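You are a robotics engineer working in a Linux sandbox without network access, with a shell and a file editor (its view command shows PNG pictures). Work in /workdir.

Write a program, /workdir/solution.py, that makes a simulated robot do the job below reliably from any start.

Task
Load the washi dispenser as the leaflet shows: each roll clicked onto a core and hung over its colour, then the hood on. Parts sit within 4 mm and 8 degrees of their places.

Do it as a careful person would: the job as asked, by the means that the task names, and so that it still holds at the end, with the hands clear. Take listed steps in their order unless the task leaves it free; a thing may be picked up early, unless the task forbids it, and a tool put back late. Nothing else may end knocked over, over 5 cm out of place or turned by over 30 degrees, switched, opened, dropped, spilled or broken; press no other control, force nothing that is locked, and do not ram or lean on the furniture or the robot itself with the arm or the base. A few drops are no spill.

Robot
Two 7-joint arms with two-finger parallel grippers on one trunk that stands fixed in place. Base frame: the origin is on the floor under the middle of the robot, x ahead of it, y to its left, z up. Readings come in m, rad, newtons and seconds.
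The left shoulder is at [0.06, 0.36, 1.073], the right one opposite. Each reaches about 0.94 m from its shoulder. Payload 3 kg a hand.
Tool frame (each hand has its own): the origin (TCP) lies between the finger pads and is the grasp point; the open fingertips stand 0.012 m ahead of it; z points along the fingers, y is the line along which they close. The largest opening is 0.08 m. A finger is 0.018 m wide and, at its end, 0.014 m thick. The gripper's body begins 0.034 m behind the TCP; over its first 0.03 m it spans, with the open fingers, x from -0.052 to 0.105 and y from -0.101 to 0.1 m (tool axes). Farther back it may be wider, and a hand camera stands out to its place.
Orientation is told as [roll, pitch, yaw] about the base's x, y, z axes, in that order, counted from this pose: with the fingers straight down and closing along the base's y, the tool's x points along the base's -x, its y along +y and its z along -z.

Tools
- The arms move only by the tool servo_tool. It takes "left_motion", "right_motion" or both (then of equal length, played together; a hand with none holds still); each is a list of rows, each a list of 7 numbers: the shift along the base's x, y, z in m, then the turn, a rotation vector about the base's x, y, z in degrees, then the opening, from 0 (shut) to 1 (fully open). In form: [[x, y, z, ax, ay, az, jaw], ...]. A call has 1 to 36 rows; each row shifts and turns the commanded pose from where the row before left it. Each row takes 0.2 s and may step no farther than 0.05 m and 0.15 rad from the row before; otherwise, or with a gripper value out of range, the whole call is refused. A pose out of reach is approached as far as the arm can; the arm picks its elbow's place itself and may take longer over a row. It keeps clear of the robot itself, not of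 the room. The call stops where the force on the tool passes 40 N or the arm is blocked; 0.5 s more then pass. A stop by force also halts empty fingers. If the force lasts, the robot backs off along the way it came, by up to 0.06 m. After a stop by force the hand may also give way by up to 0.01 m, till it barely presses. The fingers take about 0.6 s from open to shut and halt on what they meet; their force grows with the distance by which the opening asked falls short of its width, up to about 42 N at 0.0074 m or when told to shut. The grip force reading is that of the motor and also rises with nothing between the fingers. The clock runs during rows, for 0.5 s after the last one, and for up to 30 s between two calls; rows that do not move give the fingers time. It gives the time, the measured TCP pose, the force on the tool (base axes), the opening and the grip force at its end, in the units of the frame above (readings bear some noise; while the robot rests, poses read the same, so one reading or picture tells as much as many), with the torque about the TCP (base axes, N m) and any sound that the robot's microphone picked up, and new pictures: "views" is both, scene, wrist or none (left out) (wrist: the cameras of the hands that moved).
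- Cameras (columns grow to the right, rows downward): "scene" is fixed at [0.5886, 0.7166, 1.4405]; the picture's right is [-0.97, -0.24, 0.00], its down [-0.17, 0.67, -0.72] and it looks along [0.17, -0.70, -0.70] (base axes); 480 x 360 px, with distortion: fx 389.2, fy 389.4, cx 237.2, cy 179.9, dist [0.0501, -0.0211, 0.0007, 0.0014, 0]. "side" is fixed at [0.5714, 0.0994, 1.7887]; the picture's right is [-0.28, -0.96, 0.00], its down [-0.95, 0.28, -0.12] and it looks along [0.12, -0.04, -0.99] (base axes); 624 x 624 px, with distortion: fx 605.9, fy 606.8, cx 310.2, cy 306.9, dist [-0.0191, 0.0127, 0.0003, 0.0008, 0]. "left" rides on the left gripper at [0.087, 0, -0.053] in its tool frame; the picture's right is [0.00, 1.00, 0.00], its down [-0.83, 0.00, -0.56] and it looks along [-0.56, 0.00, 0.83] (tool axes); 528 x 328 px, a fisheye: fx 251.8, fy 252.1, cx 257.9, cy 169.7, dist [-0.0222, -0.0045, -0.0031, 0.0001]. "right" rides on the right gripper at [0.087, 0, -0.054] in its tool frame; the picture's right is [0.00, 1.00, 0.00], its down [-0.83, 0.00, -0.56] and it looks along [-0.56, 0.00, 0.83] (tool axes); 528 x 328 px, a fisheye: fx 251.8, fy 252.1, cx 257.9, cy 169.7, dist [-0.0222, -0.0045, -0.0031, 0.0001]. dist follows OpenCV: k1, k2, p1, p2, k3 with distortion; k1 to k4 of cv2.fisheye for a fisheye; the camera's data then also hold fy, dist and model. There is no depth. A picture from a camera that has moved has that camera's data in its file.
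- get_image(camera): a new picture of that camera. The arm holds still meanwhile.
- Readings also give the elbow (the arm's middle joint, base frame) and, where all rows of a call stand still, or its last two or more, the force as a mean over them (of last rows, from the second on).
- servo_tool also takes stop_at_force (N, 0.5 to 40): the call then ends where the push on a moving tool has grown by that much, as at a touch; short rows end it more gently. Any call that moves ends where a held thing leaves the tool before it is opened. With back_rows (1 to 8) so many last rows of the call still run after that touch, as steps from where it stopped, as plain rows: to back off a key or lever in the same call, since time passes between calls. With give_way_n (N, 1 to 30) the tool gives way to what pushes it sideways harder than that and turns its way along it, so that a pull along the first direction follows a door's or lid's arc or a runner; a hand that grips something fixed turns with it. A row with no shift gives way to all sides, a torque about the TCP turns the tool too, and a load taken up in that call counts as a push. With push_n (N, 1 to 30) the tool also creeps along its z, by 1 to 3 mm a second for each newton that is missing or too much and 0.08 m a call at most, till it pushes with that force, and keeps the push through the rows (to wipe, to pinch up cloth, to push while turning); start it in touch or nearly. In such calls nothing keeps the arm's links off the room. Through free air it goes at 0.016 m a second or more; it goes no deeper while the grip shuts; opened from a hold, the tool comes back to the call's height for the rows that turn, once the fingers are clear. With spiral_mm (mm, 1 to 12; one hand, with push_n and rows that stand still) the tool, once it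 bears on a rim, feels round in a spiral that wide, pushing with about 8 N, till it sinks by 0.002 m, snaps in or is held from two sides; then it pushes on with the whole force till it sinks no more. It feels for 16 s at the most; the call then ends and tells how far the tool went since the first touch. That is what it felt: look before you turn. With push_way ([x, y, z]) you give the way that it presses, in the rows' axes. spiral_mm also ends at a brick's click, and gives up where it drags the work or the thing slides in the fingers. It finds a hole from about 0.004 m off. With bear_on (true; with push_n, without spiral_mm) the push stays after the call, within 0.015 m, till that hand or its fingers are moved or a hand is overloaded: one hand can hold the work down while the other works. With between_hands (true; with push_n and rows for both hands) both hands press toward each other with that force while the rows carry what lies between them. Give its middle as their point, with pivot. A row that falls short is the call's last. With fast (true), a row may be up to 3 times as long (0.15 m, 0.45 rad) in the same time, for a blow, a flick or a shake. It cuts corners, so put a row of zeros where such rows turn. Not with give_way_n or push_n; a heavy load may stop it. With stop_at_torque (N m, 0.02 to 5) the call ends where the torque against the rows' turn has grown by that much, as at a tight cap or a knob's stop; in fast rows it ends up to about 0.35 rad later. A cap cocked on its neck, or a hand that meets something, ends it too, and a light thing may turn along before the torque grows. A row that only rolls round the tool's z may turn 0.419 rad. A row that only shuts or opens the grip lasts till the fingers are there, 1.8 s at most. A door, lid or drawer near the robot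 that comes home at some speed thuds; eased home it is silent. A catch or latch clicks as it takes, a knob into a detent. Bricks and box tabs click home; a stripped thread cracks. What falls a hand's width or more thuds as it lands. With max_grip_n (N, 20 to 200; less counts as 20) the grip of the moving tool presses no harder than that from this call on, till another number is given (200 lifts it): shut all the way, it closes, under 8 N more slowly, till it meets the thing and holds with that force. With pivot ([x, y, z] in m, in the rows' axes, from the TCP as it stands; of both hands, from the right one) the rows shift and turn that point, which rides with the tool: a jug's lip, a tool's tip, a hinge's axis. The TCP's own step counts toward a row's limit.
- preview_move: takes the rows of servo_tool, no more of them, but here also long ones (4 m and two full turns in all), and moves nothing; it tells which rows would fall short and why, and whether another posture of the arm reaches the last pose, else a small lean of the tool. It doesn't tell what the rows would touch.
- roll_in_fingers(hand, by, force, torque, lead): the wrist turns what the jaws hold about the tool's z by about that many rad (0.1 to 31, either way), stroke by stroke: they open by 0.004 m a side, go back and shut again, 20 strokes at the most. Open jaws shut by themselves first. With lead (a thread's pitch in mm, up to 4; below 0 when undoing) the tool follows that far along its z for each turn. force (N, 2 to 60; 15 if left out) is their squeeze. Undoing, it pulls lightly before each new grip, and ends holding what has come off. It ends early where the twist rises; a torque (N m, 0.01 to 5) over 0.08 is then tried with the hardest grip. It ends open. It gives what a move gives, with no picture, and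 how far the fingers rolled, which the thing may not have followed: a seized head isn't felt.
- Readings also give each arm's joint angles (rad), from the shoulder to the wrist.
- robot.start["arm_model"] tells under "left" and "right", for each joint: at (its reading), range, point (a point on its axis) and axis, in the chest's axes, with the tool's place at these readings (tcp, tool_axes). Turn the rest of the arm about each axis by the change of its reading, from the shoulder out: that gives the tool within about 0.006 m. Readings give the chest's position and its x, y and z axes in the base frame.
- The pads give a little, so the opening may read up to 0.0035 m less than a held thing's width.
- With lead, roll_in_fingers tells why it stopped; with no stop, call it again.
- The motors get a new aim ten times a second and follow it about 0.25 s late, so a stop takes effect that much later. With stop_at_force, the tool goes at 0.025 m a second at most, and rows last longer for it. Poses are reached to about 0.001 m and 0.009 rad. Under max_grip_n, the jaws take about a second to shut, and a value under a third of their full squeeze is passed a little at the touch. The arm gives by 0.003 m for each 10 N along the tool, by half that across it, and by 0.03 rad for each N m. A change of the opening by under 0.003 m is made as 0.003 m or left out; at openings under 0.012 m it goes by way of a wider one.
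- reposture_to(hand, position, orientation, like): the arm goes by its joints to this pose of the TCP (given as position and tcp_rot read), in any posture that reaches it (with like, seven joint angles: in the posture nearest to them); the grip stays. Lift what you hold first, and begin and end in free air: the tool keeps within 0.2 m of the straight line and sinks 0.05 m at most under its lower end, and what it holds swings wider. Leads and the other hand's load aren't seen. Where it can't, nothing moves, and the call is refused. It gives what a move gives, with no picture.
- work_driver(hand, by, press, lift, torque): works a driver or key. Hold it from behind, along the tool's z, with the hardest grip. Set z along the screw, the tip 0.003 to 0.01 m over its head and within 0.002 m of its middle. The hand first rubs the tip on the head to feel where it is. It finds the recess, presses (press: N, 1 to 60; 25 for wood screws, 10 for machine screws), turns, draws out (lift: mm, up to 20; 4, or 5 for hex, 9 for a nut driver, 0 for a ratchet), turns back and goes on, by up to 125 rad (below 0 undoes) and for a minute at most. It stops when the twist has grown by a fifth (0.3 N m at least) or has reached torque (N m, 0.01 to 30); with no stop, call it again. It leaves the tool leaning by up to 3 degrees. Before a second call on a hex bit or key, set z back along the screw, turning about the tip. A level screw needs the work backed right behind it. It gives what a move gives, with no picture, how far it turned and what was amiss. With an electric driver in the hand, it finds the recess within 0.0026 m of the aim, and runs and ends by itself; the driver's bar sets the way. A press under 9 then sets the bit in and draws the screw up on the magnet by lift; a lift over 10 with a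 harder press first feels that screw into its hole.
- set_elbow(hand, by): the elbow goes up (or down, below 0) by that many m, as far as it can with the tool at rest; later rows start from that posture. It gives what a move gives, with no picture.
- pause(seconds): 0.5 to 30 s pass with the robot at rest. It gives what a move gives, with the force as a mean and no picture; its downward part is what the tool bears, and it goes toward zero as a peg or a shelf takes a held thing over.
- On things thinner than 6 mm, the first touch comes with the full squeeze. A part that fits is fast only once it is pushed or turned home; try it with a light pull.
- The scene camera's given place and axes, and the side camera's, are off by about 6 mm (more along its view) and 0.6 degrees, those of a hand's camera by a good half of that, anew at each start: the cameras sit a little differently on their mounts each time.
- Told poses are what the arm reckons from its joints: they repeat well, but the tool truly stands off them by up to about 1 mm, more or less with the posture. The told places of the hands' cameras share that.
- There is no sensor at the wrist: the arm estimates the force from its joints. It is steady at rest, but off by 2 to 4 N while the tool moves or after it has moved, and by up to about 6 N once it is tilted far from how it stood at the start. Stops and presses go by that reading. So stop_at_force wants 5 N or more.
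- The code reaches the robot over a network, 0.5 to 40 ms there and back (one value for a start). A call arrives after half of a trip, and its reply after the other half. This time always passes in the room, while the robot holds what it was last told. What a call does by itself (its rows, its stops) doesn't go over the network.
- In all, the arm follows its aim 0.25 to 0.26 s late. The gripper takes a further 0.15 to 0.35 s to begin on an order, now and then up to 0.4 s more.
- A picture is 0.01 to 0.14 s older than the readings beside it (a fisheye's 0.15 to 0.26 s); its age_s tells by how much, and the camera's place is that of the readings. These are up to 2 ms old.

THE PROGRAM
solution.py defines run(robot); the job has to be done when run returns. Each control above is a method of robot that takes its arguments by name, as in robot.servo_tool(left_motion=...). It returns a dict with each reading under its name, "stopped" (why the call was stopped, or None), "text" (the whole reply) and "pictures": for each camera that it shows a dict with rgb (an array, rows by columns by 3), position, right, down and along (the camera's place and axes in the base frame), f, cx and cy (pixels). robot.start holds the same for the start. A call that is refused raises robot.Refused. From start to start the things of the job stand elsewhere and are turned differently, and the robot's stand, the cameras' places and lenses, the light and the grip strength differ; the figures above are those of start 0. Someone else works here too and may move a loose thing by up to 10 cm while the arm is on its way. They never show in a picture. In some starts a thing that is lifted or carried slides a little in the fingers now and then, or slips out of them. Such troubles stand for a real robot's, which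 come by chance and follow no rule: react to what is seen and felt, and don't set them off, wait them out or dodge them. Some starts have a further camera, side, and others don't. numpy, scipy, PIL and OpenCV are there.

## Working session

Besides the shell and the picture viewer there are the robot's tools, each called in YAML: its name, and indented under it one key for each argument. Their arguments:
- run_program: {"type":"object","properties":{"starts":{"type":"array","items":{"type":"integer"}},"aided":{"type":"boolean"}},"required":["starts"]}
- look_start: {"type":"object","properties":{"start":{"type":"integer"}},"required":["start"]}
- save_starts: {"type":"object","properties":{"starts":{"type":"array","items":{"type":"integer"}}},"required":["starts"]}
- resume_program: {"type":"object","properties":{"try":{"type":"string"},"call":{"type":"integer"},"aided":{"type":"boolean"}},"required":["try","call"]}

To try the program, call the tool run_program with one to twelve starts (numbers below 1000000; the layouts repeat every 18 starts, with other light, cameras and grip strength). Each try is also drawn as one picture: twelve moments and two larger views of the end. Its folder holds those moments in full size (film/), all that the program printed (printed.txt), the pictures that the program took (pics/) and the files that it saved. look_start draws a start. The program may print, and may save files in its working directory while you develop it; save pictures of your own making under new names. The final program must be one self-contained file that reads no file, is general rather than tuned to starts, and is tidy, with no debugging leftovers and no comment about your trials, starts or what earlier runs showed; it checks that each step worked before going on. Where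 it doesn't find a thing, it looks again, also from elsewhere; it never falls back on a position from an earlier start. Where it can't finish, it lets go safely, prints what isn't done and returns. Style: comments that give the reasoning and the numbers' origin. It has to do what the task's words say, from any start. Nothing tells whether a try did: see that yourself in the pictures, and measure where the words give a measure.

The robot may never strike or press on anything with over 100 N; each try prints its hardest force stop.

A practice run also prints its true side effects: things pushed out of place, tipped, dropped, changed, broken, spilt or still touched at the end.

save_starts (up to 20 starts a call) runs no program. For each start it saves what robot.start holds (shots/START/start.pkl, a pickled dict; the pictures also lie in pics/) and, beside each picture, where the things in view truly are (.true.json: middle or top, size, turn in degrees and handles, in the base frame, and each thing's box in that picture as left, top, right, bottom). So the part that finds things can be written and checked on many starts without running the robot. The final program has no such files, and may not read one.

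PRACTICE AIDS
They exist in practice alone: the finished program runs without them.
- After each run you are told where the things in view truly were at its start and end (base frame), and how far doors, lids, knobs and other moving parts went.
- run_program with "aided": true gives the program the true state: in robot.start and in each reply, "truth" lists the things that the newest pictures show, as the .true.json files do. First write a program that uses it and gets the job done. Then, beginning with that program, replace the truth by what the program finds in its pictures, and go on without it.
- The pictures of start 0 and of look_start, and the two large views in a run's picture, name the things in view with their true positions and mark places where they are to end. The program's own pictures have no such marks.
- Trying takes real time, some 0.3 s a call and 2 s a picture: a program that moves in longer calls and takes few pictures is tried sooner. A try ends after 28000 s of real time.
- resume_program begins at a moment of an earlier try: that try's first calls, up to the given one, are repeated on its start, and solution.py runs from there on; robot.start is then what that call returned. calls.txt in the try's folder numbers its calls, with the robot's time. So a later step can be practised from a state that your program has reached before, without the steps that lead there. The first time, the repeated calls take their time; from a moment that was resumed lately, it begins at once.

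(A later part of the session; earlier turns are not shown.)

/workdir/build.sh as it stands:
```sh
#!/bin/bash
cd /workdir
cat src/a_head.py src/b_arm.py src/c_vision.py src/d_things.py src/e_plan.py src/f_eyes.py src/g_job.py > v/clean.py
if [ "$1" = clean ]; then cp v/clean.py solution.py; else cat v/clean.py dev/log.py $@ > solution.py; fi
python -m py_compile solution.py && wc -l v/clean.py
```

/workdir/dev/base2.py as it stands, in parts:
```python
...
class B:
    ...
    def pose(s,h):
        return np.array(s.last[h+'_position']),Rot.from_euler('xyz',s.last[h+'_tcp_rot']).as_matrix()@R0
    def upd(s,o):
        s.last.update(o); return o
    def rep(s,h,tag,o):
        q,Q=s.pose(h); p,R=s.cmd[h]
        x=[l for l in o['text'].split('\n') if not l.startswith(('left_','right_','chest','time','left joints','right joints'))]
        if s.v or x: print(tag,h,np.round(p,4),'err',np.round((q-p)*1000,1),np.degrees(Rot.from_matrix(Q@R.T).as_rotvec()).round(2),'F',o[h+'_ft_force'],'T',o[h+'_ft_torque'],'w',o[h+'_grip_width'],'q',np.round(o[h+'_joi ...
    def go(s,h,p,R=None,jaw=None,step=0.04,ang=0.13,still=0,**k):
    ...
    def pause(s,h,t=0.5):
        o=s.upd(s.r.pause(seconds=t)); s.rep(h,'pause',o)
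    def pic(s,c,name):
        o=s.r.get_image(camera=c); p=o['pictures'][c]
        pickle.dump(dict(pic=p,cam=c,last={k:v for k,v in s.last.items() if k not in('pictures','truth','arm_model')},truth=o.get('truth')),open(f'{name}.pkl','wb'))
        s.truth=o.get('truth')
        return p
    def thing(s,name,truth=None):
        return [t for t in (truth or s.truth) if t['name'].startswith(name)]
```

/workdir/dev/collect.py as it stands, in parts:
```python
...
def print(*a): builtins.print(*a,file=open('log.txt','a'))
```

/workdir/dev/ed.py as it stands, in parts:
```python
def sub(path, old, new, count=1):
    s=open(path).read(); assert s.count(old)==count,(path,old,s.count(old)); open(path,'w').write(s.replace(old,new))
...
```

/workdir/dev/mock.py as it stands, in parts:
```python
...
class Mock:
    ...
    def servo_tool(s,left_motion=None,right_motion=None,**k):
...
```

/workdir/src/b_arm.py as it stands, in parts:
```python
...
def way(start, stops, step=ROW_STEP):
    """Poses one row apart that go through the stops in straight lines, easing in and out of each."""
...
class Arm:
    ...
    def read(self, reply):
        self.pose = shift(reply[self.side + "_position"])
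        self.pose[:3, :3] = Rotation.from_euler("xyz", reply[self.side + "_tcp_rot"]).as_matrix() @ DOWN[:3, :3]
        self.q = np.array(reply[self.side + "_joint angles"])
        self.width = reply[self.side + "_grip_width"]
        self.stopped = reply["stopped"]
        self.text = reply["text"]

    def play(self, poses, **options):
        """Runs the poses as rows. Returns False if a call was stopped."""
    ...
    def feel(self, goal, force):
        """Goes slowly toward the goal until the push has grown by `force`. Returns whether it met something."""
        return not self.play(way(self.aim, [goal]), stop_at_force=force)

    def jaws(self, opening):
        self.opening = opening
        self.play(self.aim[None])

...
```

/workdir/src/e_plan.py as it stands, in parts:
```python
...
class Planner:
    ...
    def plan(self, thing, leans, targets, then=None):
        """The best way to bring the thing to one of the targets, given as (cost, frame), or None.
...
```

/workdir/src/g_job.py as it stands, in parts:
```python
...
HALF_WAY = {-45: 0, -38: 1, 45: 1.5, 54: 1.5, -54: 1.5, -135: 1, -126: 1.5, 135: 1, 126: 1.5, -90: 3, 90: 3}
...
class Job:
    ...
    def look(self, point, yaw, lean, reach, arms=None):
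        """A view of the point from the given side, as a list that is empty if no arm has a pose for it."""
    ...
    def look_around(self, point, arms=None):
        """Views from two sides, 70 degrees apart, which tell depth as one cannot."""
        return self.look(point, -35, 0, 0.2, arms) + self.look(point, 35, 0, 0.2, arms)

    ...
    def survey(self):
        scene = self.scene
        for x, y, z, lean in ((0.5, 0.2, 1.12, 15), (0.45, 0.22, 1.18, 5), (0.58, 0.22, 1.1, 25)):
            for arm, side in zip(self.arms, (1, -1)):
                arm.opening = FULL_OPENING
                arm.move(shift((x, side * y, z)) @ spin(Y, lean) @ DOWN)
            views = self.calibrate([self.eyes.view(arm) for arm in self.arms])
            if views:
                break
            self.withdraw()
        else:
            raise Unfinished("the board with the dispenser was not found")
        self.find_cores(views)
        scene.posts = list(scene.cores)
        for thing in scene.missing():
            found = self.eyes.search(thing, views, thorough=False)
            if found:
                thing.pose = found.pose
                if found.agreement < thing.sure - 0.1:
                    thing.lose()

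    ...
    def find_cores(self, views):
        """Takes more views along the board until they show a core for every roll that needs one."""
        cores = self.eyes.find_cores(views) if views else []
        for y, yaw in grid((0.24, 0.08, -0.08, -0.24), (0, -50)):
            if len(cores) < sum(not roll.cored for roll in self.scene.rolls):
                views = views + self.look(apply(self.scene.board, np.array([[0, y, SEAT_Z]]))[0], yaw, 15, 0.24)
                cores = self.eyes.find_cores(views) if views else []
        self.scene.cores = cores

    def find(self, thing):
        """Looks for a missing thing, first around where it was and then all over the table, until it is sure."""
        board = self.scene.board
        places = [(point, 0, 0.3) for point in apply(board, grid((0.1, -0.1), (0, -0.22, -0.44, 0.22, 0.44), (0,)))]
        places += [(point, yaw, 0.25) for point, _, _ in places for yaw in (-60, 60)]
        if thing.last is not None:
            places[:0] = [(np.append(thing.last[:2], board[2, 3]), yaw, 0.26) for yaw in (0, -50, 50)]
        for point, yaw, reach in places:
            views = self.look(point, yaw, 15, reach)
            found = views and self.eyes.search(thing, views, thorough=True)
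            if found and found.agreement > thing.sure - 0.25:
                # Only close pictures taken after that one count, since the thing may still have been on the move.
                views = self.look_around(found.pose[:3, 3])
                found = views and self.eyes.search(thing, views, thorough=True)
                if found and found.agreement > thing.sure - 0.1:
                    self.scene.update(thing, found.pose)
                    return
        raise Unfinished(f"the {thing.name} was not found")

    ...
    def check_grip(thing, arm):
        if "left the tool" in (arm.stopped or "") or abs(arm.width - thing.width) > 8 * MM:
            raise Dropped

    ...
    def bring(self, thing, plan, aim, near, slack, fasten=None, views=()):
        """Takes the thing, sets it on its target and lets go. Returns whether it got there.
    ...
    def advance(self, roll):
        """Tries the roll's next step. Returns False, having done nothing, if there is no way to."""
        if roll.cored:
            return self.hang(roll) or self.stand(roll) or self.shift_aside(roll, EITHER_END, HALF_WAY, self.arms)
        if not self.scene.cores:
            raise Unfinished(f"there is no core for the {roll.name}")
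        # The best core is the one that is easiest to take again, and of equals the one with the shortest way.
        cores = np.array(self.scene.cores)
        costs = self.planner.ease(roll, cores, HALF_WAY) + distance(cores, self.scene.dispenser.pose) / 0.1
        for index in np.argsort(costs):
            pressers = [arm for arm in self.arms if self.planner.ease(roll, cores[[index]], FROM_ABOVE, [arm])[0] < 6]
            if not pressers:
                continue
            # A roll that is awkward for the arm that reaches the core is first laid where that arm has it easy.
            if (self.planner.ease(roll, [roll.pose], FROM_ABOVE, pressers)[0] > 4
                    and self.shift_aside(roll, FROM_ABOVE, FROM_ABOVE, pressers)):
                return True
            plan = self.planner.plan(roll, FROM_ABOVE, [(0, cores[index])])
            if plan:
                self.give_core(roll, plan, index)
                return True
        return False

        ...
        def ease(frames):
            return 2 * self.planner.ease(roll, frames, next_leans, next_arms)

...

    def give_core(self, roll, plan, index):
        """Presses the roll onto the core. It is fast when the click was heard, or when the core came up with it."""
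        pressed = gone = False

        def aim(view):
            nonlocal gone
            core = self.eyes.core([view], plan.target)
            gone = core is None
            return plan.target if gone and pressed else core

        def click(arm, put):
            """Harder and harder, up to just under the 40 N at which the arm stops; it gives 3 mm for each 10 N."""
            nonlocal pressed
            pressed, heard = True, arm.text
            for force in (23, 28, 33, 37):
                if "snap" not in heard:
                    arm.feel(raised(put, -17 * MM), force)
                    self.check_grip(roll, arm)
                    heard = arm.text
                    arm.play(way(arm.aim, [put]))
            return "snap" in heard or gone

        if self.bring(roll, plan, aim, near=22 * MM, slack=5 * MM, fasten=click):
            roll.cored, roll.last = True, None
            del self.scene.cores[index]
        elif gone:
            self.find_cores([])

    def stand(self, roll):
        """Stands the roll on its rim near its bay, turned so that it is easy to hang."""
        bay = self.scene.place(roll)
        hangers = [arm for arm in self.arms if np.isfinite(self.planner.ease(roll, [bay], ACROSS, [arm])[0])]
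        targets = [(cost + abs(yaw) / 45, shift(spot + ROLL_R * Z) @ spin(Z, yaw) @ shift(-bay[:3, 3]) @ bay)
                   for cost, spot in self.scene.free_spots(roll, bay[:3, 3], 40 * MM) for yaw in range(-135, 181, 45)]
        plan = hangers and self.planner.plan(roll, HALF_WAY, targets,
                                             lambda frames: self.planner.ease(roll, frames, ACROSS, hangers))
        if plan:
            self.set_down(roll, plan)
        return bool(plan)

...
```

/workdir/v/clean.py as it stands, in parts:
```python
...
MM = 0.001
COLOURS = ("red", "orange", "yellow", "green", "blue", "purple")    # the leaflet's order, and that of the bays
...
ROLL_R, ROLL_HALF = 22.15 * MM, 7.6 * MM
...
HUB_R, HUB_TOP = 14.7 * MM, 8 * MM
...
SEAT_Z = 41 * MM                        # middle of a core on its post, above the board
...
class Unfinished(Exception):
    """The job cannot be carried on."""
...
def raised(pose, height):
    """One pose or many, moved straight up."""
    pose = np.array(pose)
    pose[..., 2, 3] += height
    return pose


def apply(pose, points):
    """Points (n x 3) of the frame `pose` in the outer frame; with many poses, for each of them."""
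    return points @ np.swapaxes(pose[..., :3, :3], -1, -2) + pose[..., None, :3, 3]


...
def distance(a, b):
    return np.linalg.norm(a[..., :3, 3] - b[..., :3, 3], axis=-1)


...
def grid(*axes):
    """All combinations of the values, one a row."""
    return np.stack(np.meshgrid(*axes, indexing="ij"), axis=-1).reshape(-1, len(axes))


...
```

```bash
cd /workdir && ls runs/014_start4 | grep -v pkl; grep -n "get_image" runs/014_start4/calls.txt | sed -n 62,65p | cut -c1-200; grep -n "get_image" runs/014_start6/calls.txt | sed -n 46,50p | cut -c1-200; cat dev/e3.py | head -40; cat dev/base2.py | head -50
```

```text
calls.txt
film
film.png
log.txt
pics
printed.txt
solution.py
293:293 552.4 s get_image
298:298 559.7 s get_image
302:302 563.8 s get_image
310:310 578.0 s get_image
217:217 390.3 s get_image
221:221 394.3 s get_image
225:225 398.3 s get_image
229:229 402.2 s get_image
238:238 414.6 s get_image
def run(robot):
    b=B(robot); L='left'
    tr=robot.start['truth']; H=b.thing('dust',tr)[0]; D=np.array(b.thing('washi disp',tr)[0]['centre']); h=np.array(H['centre']); print(H)
    b.go('right',[0.38,-0.33,1.05],R0)
    # settling
    b.go(L,[0.62,0.15,0.95],R0)
    for i in range(4): b.pause(L)
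    for d in ([.0005,0,0],[.0005,0,0],[.001,0,0],[0,.0005,0],[0,.001,0],[0,-.0005,0],[-.002,0,0],[0,0,-.001],[0,0,-.02]):
        b.go(L,b.cmd[L][0]+d); b.pause(L,1)
    b.go(L,[0.66,0.2,0.93],R0,still=3); b.pause(L,1)
    far=h[0]>0.8
    R=T(-15,-22) if far else R0
    k=np.array([h[0],h[1],H['foot_top_z'][1]-0.009])
    b.go(L,k+[-0.06,0,0.14],R,still=3); b.pic(L,'h1')
    b.go(L,k+[-0.02,0,0.08],R,still=3); b.pic(L,'h2')
    if not far:
        b.go(L,k+[0,0,0.08],T(-80,0),still=3); b.pic(L,'h2b')
        b.go(L,k+[-0.1,0,0.04],T(0,-30),still=3); b.pic(L,'h2c')
        b.go(L,k+[0,0,0.08],R,still=3)
    b.go(L,k+[0,0,0.035],R,still=3); b.pic(L,'h3')
    b.go(L,k+[0,0,0.003],R,still=3,jaw=0.5); b.pic(L,'h4')
    b.grip(L,0); b.pic(L,'h5'); print(b.thing('dust'))
    b.go(L,k+[0,0,0.03],R,still=3); b.pic(L,'h6'); print(b.thing('dust'))
    b.go(L,k+[0,0,0.08],R,still=3); b.pic(L,'h7'); H2=b.thing('dust')[0]; print(H2)
    dy=(90-H2['yaw']+90)%180-90; R=Rz(dy)@R
    g=np.array([D[0],D[1],k[2]+0.08])
    b.go(L,g,R,still=3,step=0.02,ang=0.08); b.pic(L,'h8'); H2=b.thing('dust')[0]; print(H2)
    g[:2]+=D[:2]-np.array(H2['centre'][:2]); R=Rz((90-H2['yaw']+90)%180-90)@R
    b.go(L,g,R,still=3); b.pic(L,'h9'); print(b.thing('dust'))
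    g[2]=k[2]+0.025
    b.go(L,g,R,still=3,stop_at_force=6); b.pic(L,'h10'); print(b.thing('dust'))
    g[2]=k[2]-0.003
    b.go(L,g,R,stop_at_force=6); b.pic(L,'h11'); print(b.thing('dust'))
    b.grip(L,0.5)
    b.go(L,g+[0,0,0.08],R,still=3); b.pic(L,'h12'); print(b.thing('dust'),b.thing('washi disp'))
    b.go(L,g+[-0.12,0,0.04],T(0,-30),still=3); b.pic(L,'h13')
    b.go(L,g+[-0.12,0.1,0.2],R0,still=3)
import numpy as np, cv2, pickle
from scipy.spatial.transform import Rotation as Rot
R0=np.diag([-1.,1.,-1.])
def rv(v): return Rot.from_rotvec(v).as_matrix()
def Rz(d): return rv([0,0,np.radians(d)])
def Ry(d): return rv([0,np.radians(d),0])
def Rx(d): return rv([np.radians(d),0,0])
def T(yaw,th=0): return Rz(yaw)@Ry(th)@R0
class B:
    def __init__(s,robot):
        s.r=robot; s.last=dict(robot.start); s.jaw={h:min(1,robot.start[h+'_grip_width']/0.08) for h in('left','right')}
        s.cmd={h:s.pose(h) for h in s.jaw}; s.v=True
    def pose(s,h):
        return np.array(s.last[h+'_position']),Rot.from_euler('xyz',s.last[h+'_tcp_rot']).as_matrix()@R0
    def upd(s,o):
        s.last.update(o); return o
    def rep(s,h,tag,o):
        q,Q=s.pose(h); p,R=s.cmd[h]
        x=[l for l in o['text'].split('\n') if not l.startswith(('left_','right_','chest','time','left joints','right joints'))]
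        if s.v or x: print(tag,h,np.round(p,4),'err',np.round((q-p)*1000,1),np.degrees(Rot.from_matrix(Q@R.T).as_rotvec()).round(2),'F',o[h+'_ft_force'],'T',o[h+'_ft_torque'],'w',o[h+'_grip_width'],'q',np.round(o[h+'_joint angles'],2),x or '')
    def go(s,h,p,R=None,jaw=None,step=0.04,ang=0.13,still=0,**k):
        p0,Rc=s.cmd[h]; p=np.array(p,float)
        if R is None: R=Rc
        if jaw is not None: s.jaw[h]=jaw
        d=p-p0; w=Rot.from_matrix(R@Rc.T).as_rotvec()
        n=max(1,int(np.ceil(max(np.linalg.norm(d)/step,np.linalg.norm(w)/ang))))
        rows=[[*map(float,d/n),*map(float,np.degrees(w/n)),float(s.jaw[h])]]*n+[[0,0,0,0,0,0,float(s.jaw[h])]]*still
        for i in range(0,len(rows),36):
            o=s.upd(s.r.servo_tool(**{h+'_motion':rows[i:i+36]},**k))
            if o['stopped']: break
        s.cmd[h]=(p,R)
        s.rep(h,'go',o)
        if o['stopped']:
            t=np.clip((s.pose(h)[0]-p0)@d/(d@d+1e-12),0,1); s.cmd[h]=(p0+t*d,rv(w*t)@Rc)
        return o
    def grip(s,h,jaw,**k):
        s.jaw[h]=jaw
        o=s.upd(s.r.servo_tool(**{h+'_motion':[[0,0,0,0,0,0,float(jaw)]]},**k)); s.rep(h,'grip',o); return o
    def pause(s,h,t=0.5):
        o=s.upd(s.r.pause(seconds=t)); s.rep(h,'pause',o)
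    def pic(s,c,name):
        o=s.r.get_image(camera=c); p=o['pictures'][c]
        pickle.dump(dict(pic=p,cam=c,last={k:v for k,v in s.last.items() if k not in('pictures','truth','arm_model')},truth=o.get('truth')),open(f'{name}.pkl','wb'))
        s.truth=o.get('truth')
        return p
    def thing(s,name,truth=None):
        return [t for t in (truth or s.truth) if t['name'].startswith(name)]
```

```bash
cd /workdir && sed -n 292,299p runs/014_start4/calls.txt | cut -c1-200; sed -n 216,222p runs/014_start6/calls.txt | cut -c1-200; cat > dev/e4.py <<'E'
def run(robot):
    b=B(robot); h='left' if robot.start['left_grip_width']<0.05 else 'right'; b.jaw[h]=0
    b.pause(h)
    o=b.upd(robot.servo_tool(**{h+'_motion':[[0]*7]*2},push_n=25,push_way=[0,0,-1],spiral_mm=4)); b.rep(h,'spiral',o); print(o['time'])
    b.pause(h); b.pic(h,'a'); print(b.thing('blue'),[t['centre'] for t in b.thing('tape core')])
    b.cmd[h]=b.pose(h)
    b.go(h,b.cmd[h][0]+[0,0,0.05],still=2); b.pic(h,'b'); print(b.thing('blue'),[t['centre'] for t in b.thing('tape core')])
E
cat dev/base2.py dev/e4.py > solution.py
```

```text
292 552.4 s servo_tool
293 552.4 s get_image
294 553.8 s servo_tool
295 555.3 s servo_tool
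296 557.0 s servo_tool
297 559.7 s servo_tool
298 559.7 s get_image
299 561.2 s servo_tool
216 390.3 s servo_tool
217 390.3 s get_image
218 391.8 s servo_tool
219 393.0 s servo_tool
220 394.3 s servo_tool
221 394.3 s get_image
222 395.7 s servo_tool
```

resume_program:
  try: "014_start4"
  call: 300
  aided: true

```text
start 4: the program ran to its end; ended at 574 s after 6 calls; force stops 0; side effects: washi roll4 is still touched; picture: runs/015_start4/film.png
truly, at the start (base frame, m): tape core middle [0.69, 0.24, 0.79], turned 90.0 degrees; tape core middle [0.69, 0.318, 0.79], turned 90.0 degrees; tape core middle [0.69, 0.396, 0.79], turned 90.0 degrees; tape core middle [0.78, 0.24, 0.79], turned 90.0 degrees; tape core middle [0.78, 0.318, 0.79], turned 90.0 degrees; tape core middle [0.78, 0.396, 0.79], turned 90.0 degrees; dust hood middle [0.874, 0.074, 0.788], turned 99.0 degrees; red washi roll middle [0.672, -0.181, 0.756], turned -26.0 degrees; orange washi roll middle [0.626, -0.096, 0.756], turned 109.0 degrees; yellow washi roll middle [0.623, -0.354, 0.747], turned 58.0 degrees; green washi roll middle [0.78, -0.246, 0.756], turned 90.0 degrees; blue washi roll middle [0.828, -0.365, 0.747], turned 65.0 degrees; purple washi roll middle [0.882, -0.246, 0.756], turned -139.0 degrees; washi dispenser middle [0.74, 0.075, 0.772], turned -90.0 degrees; loading board middle [0.74, 0.075, 0.76], turned -90.0 degrees
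truly, at the end (base frame, m): tape core middle [0.74, 0.152, 0.786], turned 0.0 degrees; tape core middle [0.74, 0.091, 0.786], turned 0.0 degrees; tape core middle [0.69, 0.396, 0.79], turned 90.0 degrees; tape core middle [0.739, 0.121, 0.786], turned 0.0 degrees; tape core middle [0.74, 0.059, 0.786], turned 0.0 degrees; tape core middle [0.78, 0.395, 0.84], turned 94.0 degrees; dust hood middle [0.874, 0.074, 0.788], turned 99.0 degrees; red washi roll middle [0.74, 0.152, 0.786], turned -180.0 degrees; orange washi roll middle [0.739, 0.121, 0.786], turned -180.0 degrees; yellow washi roll middle [0.74, 0.091, 0.786], turned 0.0 degrees; green washi roll middle [0.74, 0.059, 0.786], turned 0.0 degrees; blue washi roll middle [0.78, 0.395, 0.84], turned -3.0 degrees; purple washi roll middle [0.882, -0.246, 0.756], turned -139.0 degrees; loading board middle [0.74, 0.075, 0.76], turned -90.0 degrees; washi dispenser middle [0.74, 0.075, 0.772], turned -90.0 degrees; dispenser leaflet middle [1.078, 0.062, 0.873], turned -86.0 degrees
pause left [0.7806 0.3949 0.8098] err [-0.7  0.6  0.1] [0. 0. 0.] F [1.0, 0.2, -1.8] T [0.03, 0.08, -0.2] w 0.0407 q [-0.13  0.87  0.1   1.45 -0.09  0.83 -1.4 ] 
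spiral left [0.7806 0.3949 0.8098] err [ -0.9  -0.3 -13.3] [ 0.42 -1.03  0.12] F [-0.6, 1.2, 1.3] T [0.31, 0.12, 0.13] w 0.0429 q [-0.12  0.88  0.09  1.46 -0.1   0.78 -1.39] ['the left tool went since the first touch: [-0.0012, -0.0011, -0.0012]', 'heard: snap', 'stopped in row 2 (left hand): it sank and bears again, or is held from two sides; the commanded pose is now the measured one']
571.9
pause left [0.7806 0.3949 0.8098] err [ -1.   -0.3 -13.3] [ 0.42 -1.03  0.12] F [0.3, 0.5, 0.0] T [0.32, 0.11, 0.14] w 0.0429 q [-0.12  0.88  0.09  1.46 -0.1   0.78 -1.39] 
[{'name': 'blue washi roll', 'centre': [0.779, 0.395, 0.79], 'size': [0.044, 0.044, 0.015], 'yaw': -3.0, 'tilt': 179, 'foot_top_z': [0.782, 0.798]}] [[0.74, 0.152, 0.786], [0.74, 0.091, 0.786], [0.69, 0.396, 0.79], [0.739, 0.121, 0.786], [0.74, 0.059, 0.786], [0.779, 0.395, 0.79]]
go left [0.7796 0.3946 0.8465] err [ 0.  -0.1  0.4] [0. 0. 0.] F [0.3, 0.1, -2.2] T [-0.08, -0.11, -0.17] w 0.0429 q [-0.13  0.79  0.1   1.48 -0.1   0.85 -1.39] 
[{'name': 'blue washi roll', 'centre': [0.78, 0.395, 0.84], 'size': [0.044, 0.044, 0.015], 'yaw': -3.0, 'tilt': 179, 'foot_top_z': [0.832, 0.849]}] [[0.74, 0.152, 0.786], [0.74, 0.091, 0.786], [0.69, 0.396, 0.79], [0.739, 0.121, 0.786], [0.74, 0.059, 0.786], [0.78, 0.395, 0.84]]
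```

resume_program:
  try: "014_start6"
  call: 219
  aided: true

```text
start 6: the program ran to its end; ended at 404 s after 6 calls; force stops 0; side effects: washi roll4 is still touched; picture: runs/016_start6/film.png
truly, at the start (base frame, m): tape core middle [0.59, 0.14, 0.79], turned 90.0 degrees; tape core middle [0.59, 0.218, 0.79], turned 90.0 degrees; tape core middle [0.59, 0.296, 0.79], turned 90.0 degrees; tape core middle [0.68, 0.14, 0.79], turned 90.0 degrees; tape core middle [0.68, 0.218, 0.79], turned 90.0 degrees; tape core middle [0.68, 0.296, 0.79], turned 90.0 degrees; dust hood middle [0.756, 0.265, 0.788], turned 89.0 degrees; red washi roll middle [0.523, -0.197, 0.756], turned 17.0 degrees; orange washi roll middle [0.729, -0.13, 0.756], turned -27.0 degrees; yellow washi roll middle [0.816, -0.43, 0.747], turned -89.0 degrees; green washi roll middle [0.68, -0.346, 0.756], turned 90.0 degrees; blue washi roll middle [0.772, -0.344, 0.756], turned 173.0 degrees; purple washi roll middle [0.791, -0.208, 0.756], turned 124.0 degrees; washi dispenser middle [0.64, -0.025, 0.772], turned -90.0 degrees; loading board middle [0.64, -0.025, 0.76], turned -90.0 degrees
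truly, at the end (base frame, m): tape core middle [0.64, 0.052, 0.786], turned 0.0 degrees; tape core middle [0.64, 0.021, 0.786], turned 0.0 degrees; tape core middle [0.64, -0.042, 0.786], turned 0.0 degrees; tape core middle [0.64, -0.009, 0.786], turned 0.0 degrees; tape core middle [0.68, 0.216, 0.84], turned 89.0 degrees; tape core middle [0.68, 0.296, 0.79], turned 90.0 degrees; dust hood middle [0.756, 0.264, 0.788], turned 89.0 degrees; red washi roll middle [0.64, 0.052, 0.786], turned 0.0 degrees; orange washi roll middle [0.64, 0.021, 0.786], turned -180.0 degrees; yellow washi roll middle [0.64, -0.009, 0.786], turned -180.0 degrees; green washi roll middle [0.64, -0.042, 0.786], turned 0.0 degrees; blue washi roll middle [0.68, 0.216, 0.84], turned -148.0 degrees; purple washi roll middle [0.791, -0.209, 0.756], turned 124.0 degrees; loading board middle [0.64, -0.026, 0.76], turned -90.0 degrees; washi dispenser middle [0.64, -0.026, 0.772], turned -90.0 degrees; dispenser leaflet middle [1.008, -0.009, 0.873], turned -74.0 degrees
pause right [0.6754 0.2175 0.8133] err [0.2 0.2 0.5] [ 0.04 -0.11 -0.  ] F [0.4, 0.7, 0.5] T [-0.06, 0.18, 0.08] w 0.0426 q [ 0.74  1.16  0.05  1.03 -0.41  0.57  0.7 ] 
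spiral right [0.6754 0.2175 0.8133] err [ -0.8  -2.4 -13.2] [ 1.65 -0.81 -0.51] F [1.1, 1.4, -0.8] T [-0.11, 0.25, -0.08] w 0.0426 q [ 0.74  1.16  0.04  1.06 -0.42  0.51  0.73] ['the right tool went since the first touch: [-0.0012, -0.0026, -0.001]', 'heard: snap', 'stopped in row 2 (right hand): it sank and bears again, or is held from two sides; the commanded pose is now the measured one']
401.6
pause right [0.6754 0.2175 0.8133] err [ -0.8  -2.4 -13. ] [ 1.65 -0.81 -0.51] F [1.1, 2.0, -1.6] T [-0.1, 0.25, -0.08] w 0.0426 q [ 0.74  1.16  0.04  1.06 -0.42  0.51  0.73] 
[{'name': 'blue washi roll', 'centre': [0.68, 0.216, 0.79], 'size': [0.044, 0.044, 0.015], 'yaw': -148.0, 'tilt': 2, 'foot_top_z': [0.782, 0.799]}] [[0.64, 0.052, 0.786], [0.64, 0.021, 0.786], [0.64, -0.042, 0.786], [0.64, -0.009, 0.786], [0.68, 0.216, 0.79], [0.68, 0.296, 0.79]]
go right [0.6746 0.2151 0.8503] err [ 0.6 -0.3 -0. ] [0. 0. 0.] F [1.0, 2.0, -1.4] T [-0.11, 0.11, 0.04] w 0.0426 q [ 0.73  1.06  0.05  1.13 -0.41  0.55  0.71] 
[{'name': 'blue washi roll', 'centre': [0.68, 0.216, 0.84], 'size': [0.044, 0.044, 0.015], 'yaw': -148.0, 'tilt': 2, 'foot_top_z': [0.832, 0.849]}] [[0.64, 0.052, 0.786], [0.64, 0.021, 0.786], [0.64, -0.042, 0.786], [0.64, -0.009, 0.786], [0.68, 0.216, 0.84], [0.68, 0.296, 0.79]]
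```

```bash
cd /workdir && cat dev/ed.py && cp -r src v/bak3 && cat > v/ed1.py <<'E'
exec(open('dev/ed.py').read())
sub(B,'''    def jaws(self, opening):''','''    def seek_hole(self):
        """From resting on a rim, feels round for the hole and pushes home."""
        self.play(np.array([self.aim] * 2), push_n=25, push_way=[0, 0, -1], spiral_mm=4)
        self.aim = self.pose

    def jaws(self, opening):''')
s=open(G).read(); a=s.index('    def give_core('); b=s.index('    def stand(')
s=s[:a]+'''    def give_core(self, roll, plan, index):
        """Presses the roll onto the core. It is fast when the click was heard, or when the core came up with it."""
        bare = False

        def aim(view):
            """If the post is bare, the core may be stuck in the roll; lowering the roll tells."""
            nonlocal bare
            core = self.eyes.core([view], plan.target)
            bare = core is None
            return plan.target if bare else core

        def click(arm, put):
            heard = arm.text
            if not arm.stopped:
                return False        # the roll met nothing
            if arm.pose[2, 3] - put[2, 3] > 5 * MM:     # the catch is 2 mm short of home, so this is the hub's edge
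                arm.seek_hole()
                heard = arm.text
                put = raised(arm.pose, put[2, 3] - arm.pose[2, 3])
                if arm.pose[2, 3] - put[2, 3] > 5 * MM:
                    return False
            # Harder and harder, up to just under the 40 N at which the arm stops; it gives 3 mm for each 10 N.
            for force in (23, 28, 33, 37):
                if "snap" not in heard:
                    arm.feel(raised(put, -17 * MM), force)
                    self.check_grip(roll, arm)
                    heard = arm.text
                    arm.play(way(arm.aim, [put]))
            return "snap" in heard or bare

        if self.bring(roll, plan, aim, near=22 * MM, slack=HUB_TOP + ROLL_HALF + 3 * MM, fasten=click):
            roll.cored, roll.last = True, None
        if roll.cored or bare:
            del self.scene.cores[index]

'''+s[b:]
open(G,'w').write(s)
sub(G,'''        costs = self.planner.ease(roll, cores, HALF_WAY) + distance(cores, self.scene.dispenser.pose) / 0.1
''','''        costs = self.planner.ease(roll, cores, HALF_WAY) + distance(cores, self.scene.dispenser.pose) / 0.1
        costs[distance(cores, roll.pose) < ROLL_R] = 0      # a roll that has fallen onto a core stays with that one
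''')
sub(G,'''        cores = self.eyes.find_cores(views) if views else []
        for y, yaw in grid((0.24, 0.08, -0.08, -0.24), (0, -50)):
            if len(cores) < sum(not roll.cored for roll in self.scene.rolls):
                views = views + self.look(apply(self.scene.board, np.array([[0, y, SEAT_Z]]))[0], yaw, 15, 0.24)
                cores = self.eyes.find_cores(views) if views else []
        self.scene.cores = cores
''','''        cores = self.eyes.find_cores(views)
        for y, yaw in grid((0.24, 0.08, -0.08, -0.24), (0, -50)):
            if len(cores) < len(COLOURS):
                views = views + self.look(apply(self.scene.board, np.array([[0, y, SEAT_Z]]))[0], yaw, 15, 0.24)
                cores = self.eyes.find_cores(views)
        self.scene.cores, self.scene.posts = cores, list(cores)
''')
sub(G,'''        scene.posts = list(scene.cores)
''','')
sub(G,'show a core for every roll that needs one.','show a core for every roll.')
E
python v/ed1.py && ./build.sh
```

```text
def sub(path, old, new, count=1):
    s=open(path).read(); assert s.count(old)==count,(path,old,s.count(old)); open(path,'w').write(s.replace(old,new))
A,B,C,D,P,F,G=['/workdir/src/'+n+'.py' for n in('a_head','b_arm','c_vision','d_things','e_plan','f_eyes','g_job')]
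1604 v/clean.py
```

```bash
cd /workdir && cat > v/ed1.py <<'E'
exec(open('dev/ed.py').read())
sub(G,'''        if not self.scene.cores:
            raise Unfinished(f"there is no core for the {roll.name}")
''','''        if not self.scene.cores:
            self.check_posts()
''')
sub(G,'''    def find(self, thing):
''','''    def check_posts(self):
        """Looks at every post again, as a core that is still needed may have been overlooked."""
        for post in self.scene.posts:
            views = self.look_around(post[:3, 3])
            if views and self.eyes.core(views, post) is not None:
                self.scene.cores.append(post)
        if not self.scene.cores:
            raise Unfinished("no core is left on the posts")

    def find(self, thing):
''')
E
python v/ed1.py && ./build.sh
```

```text
1613 v/clean.py
```

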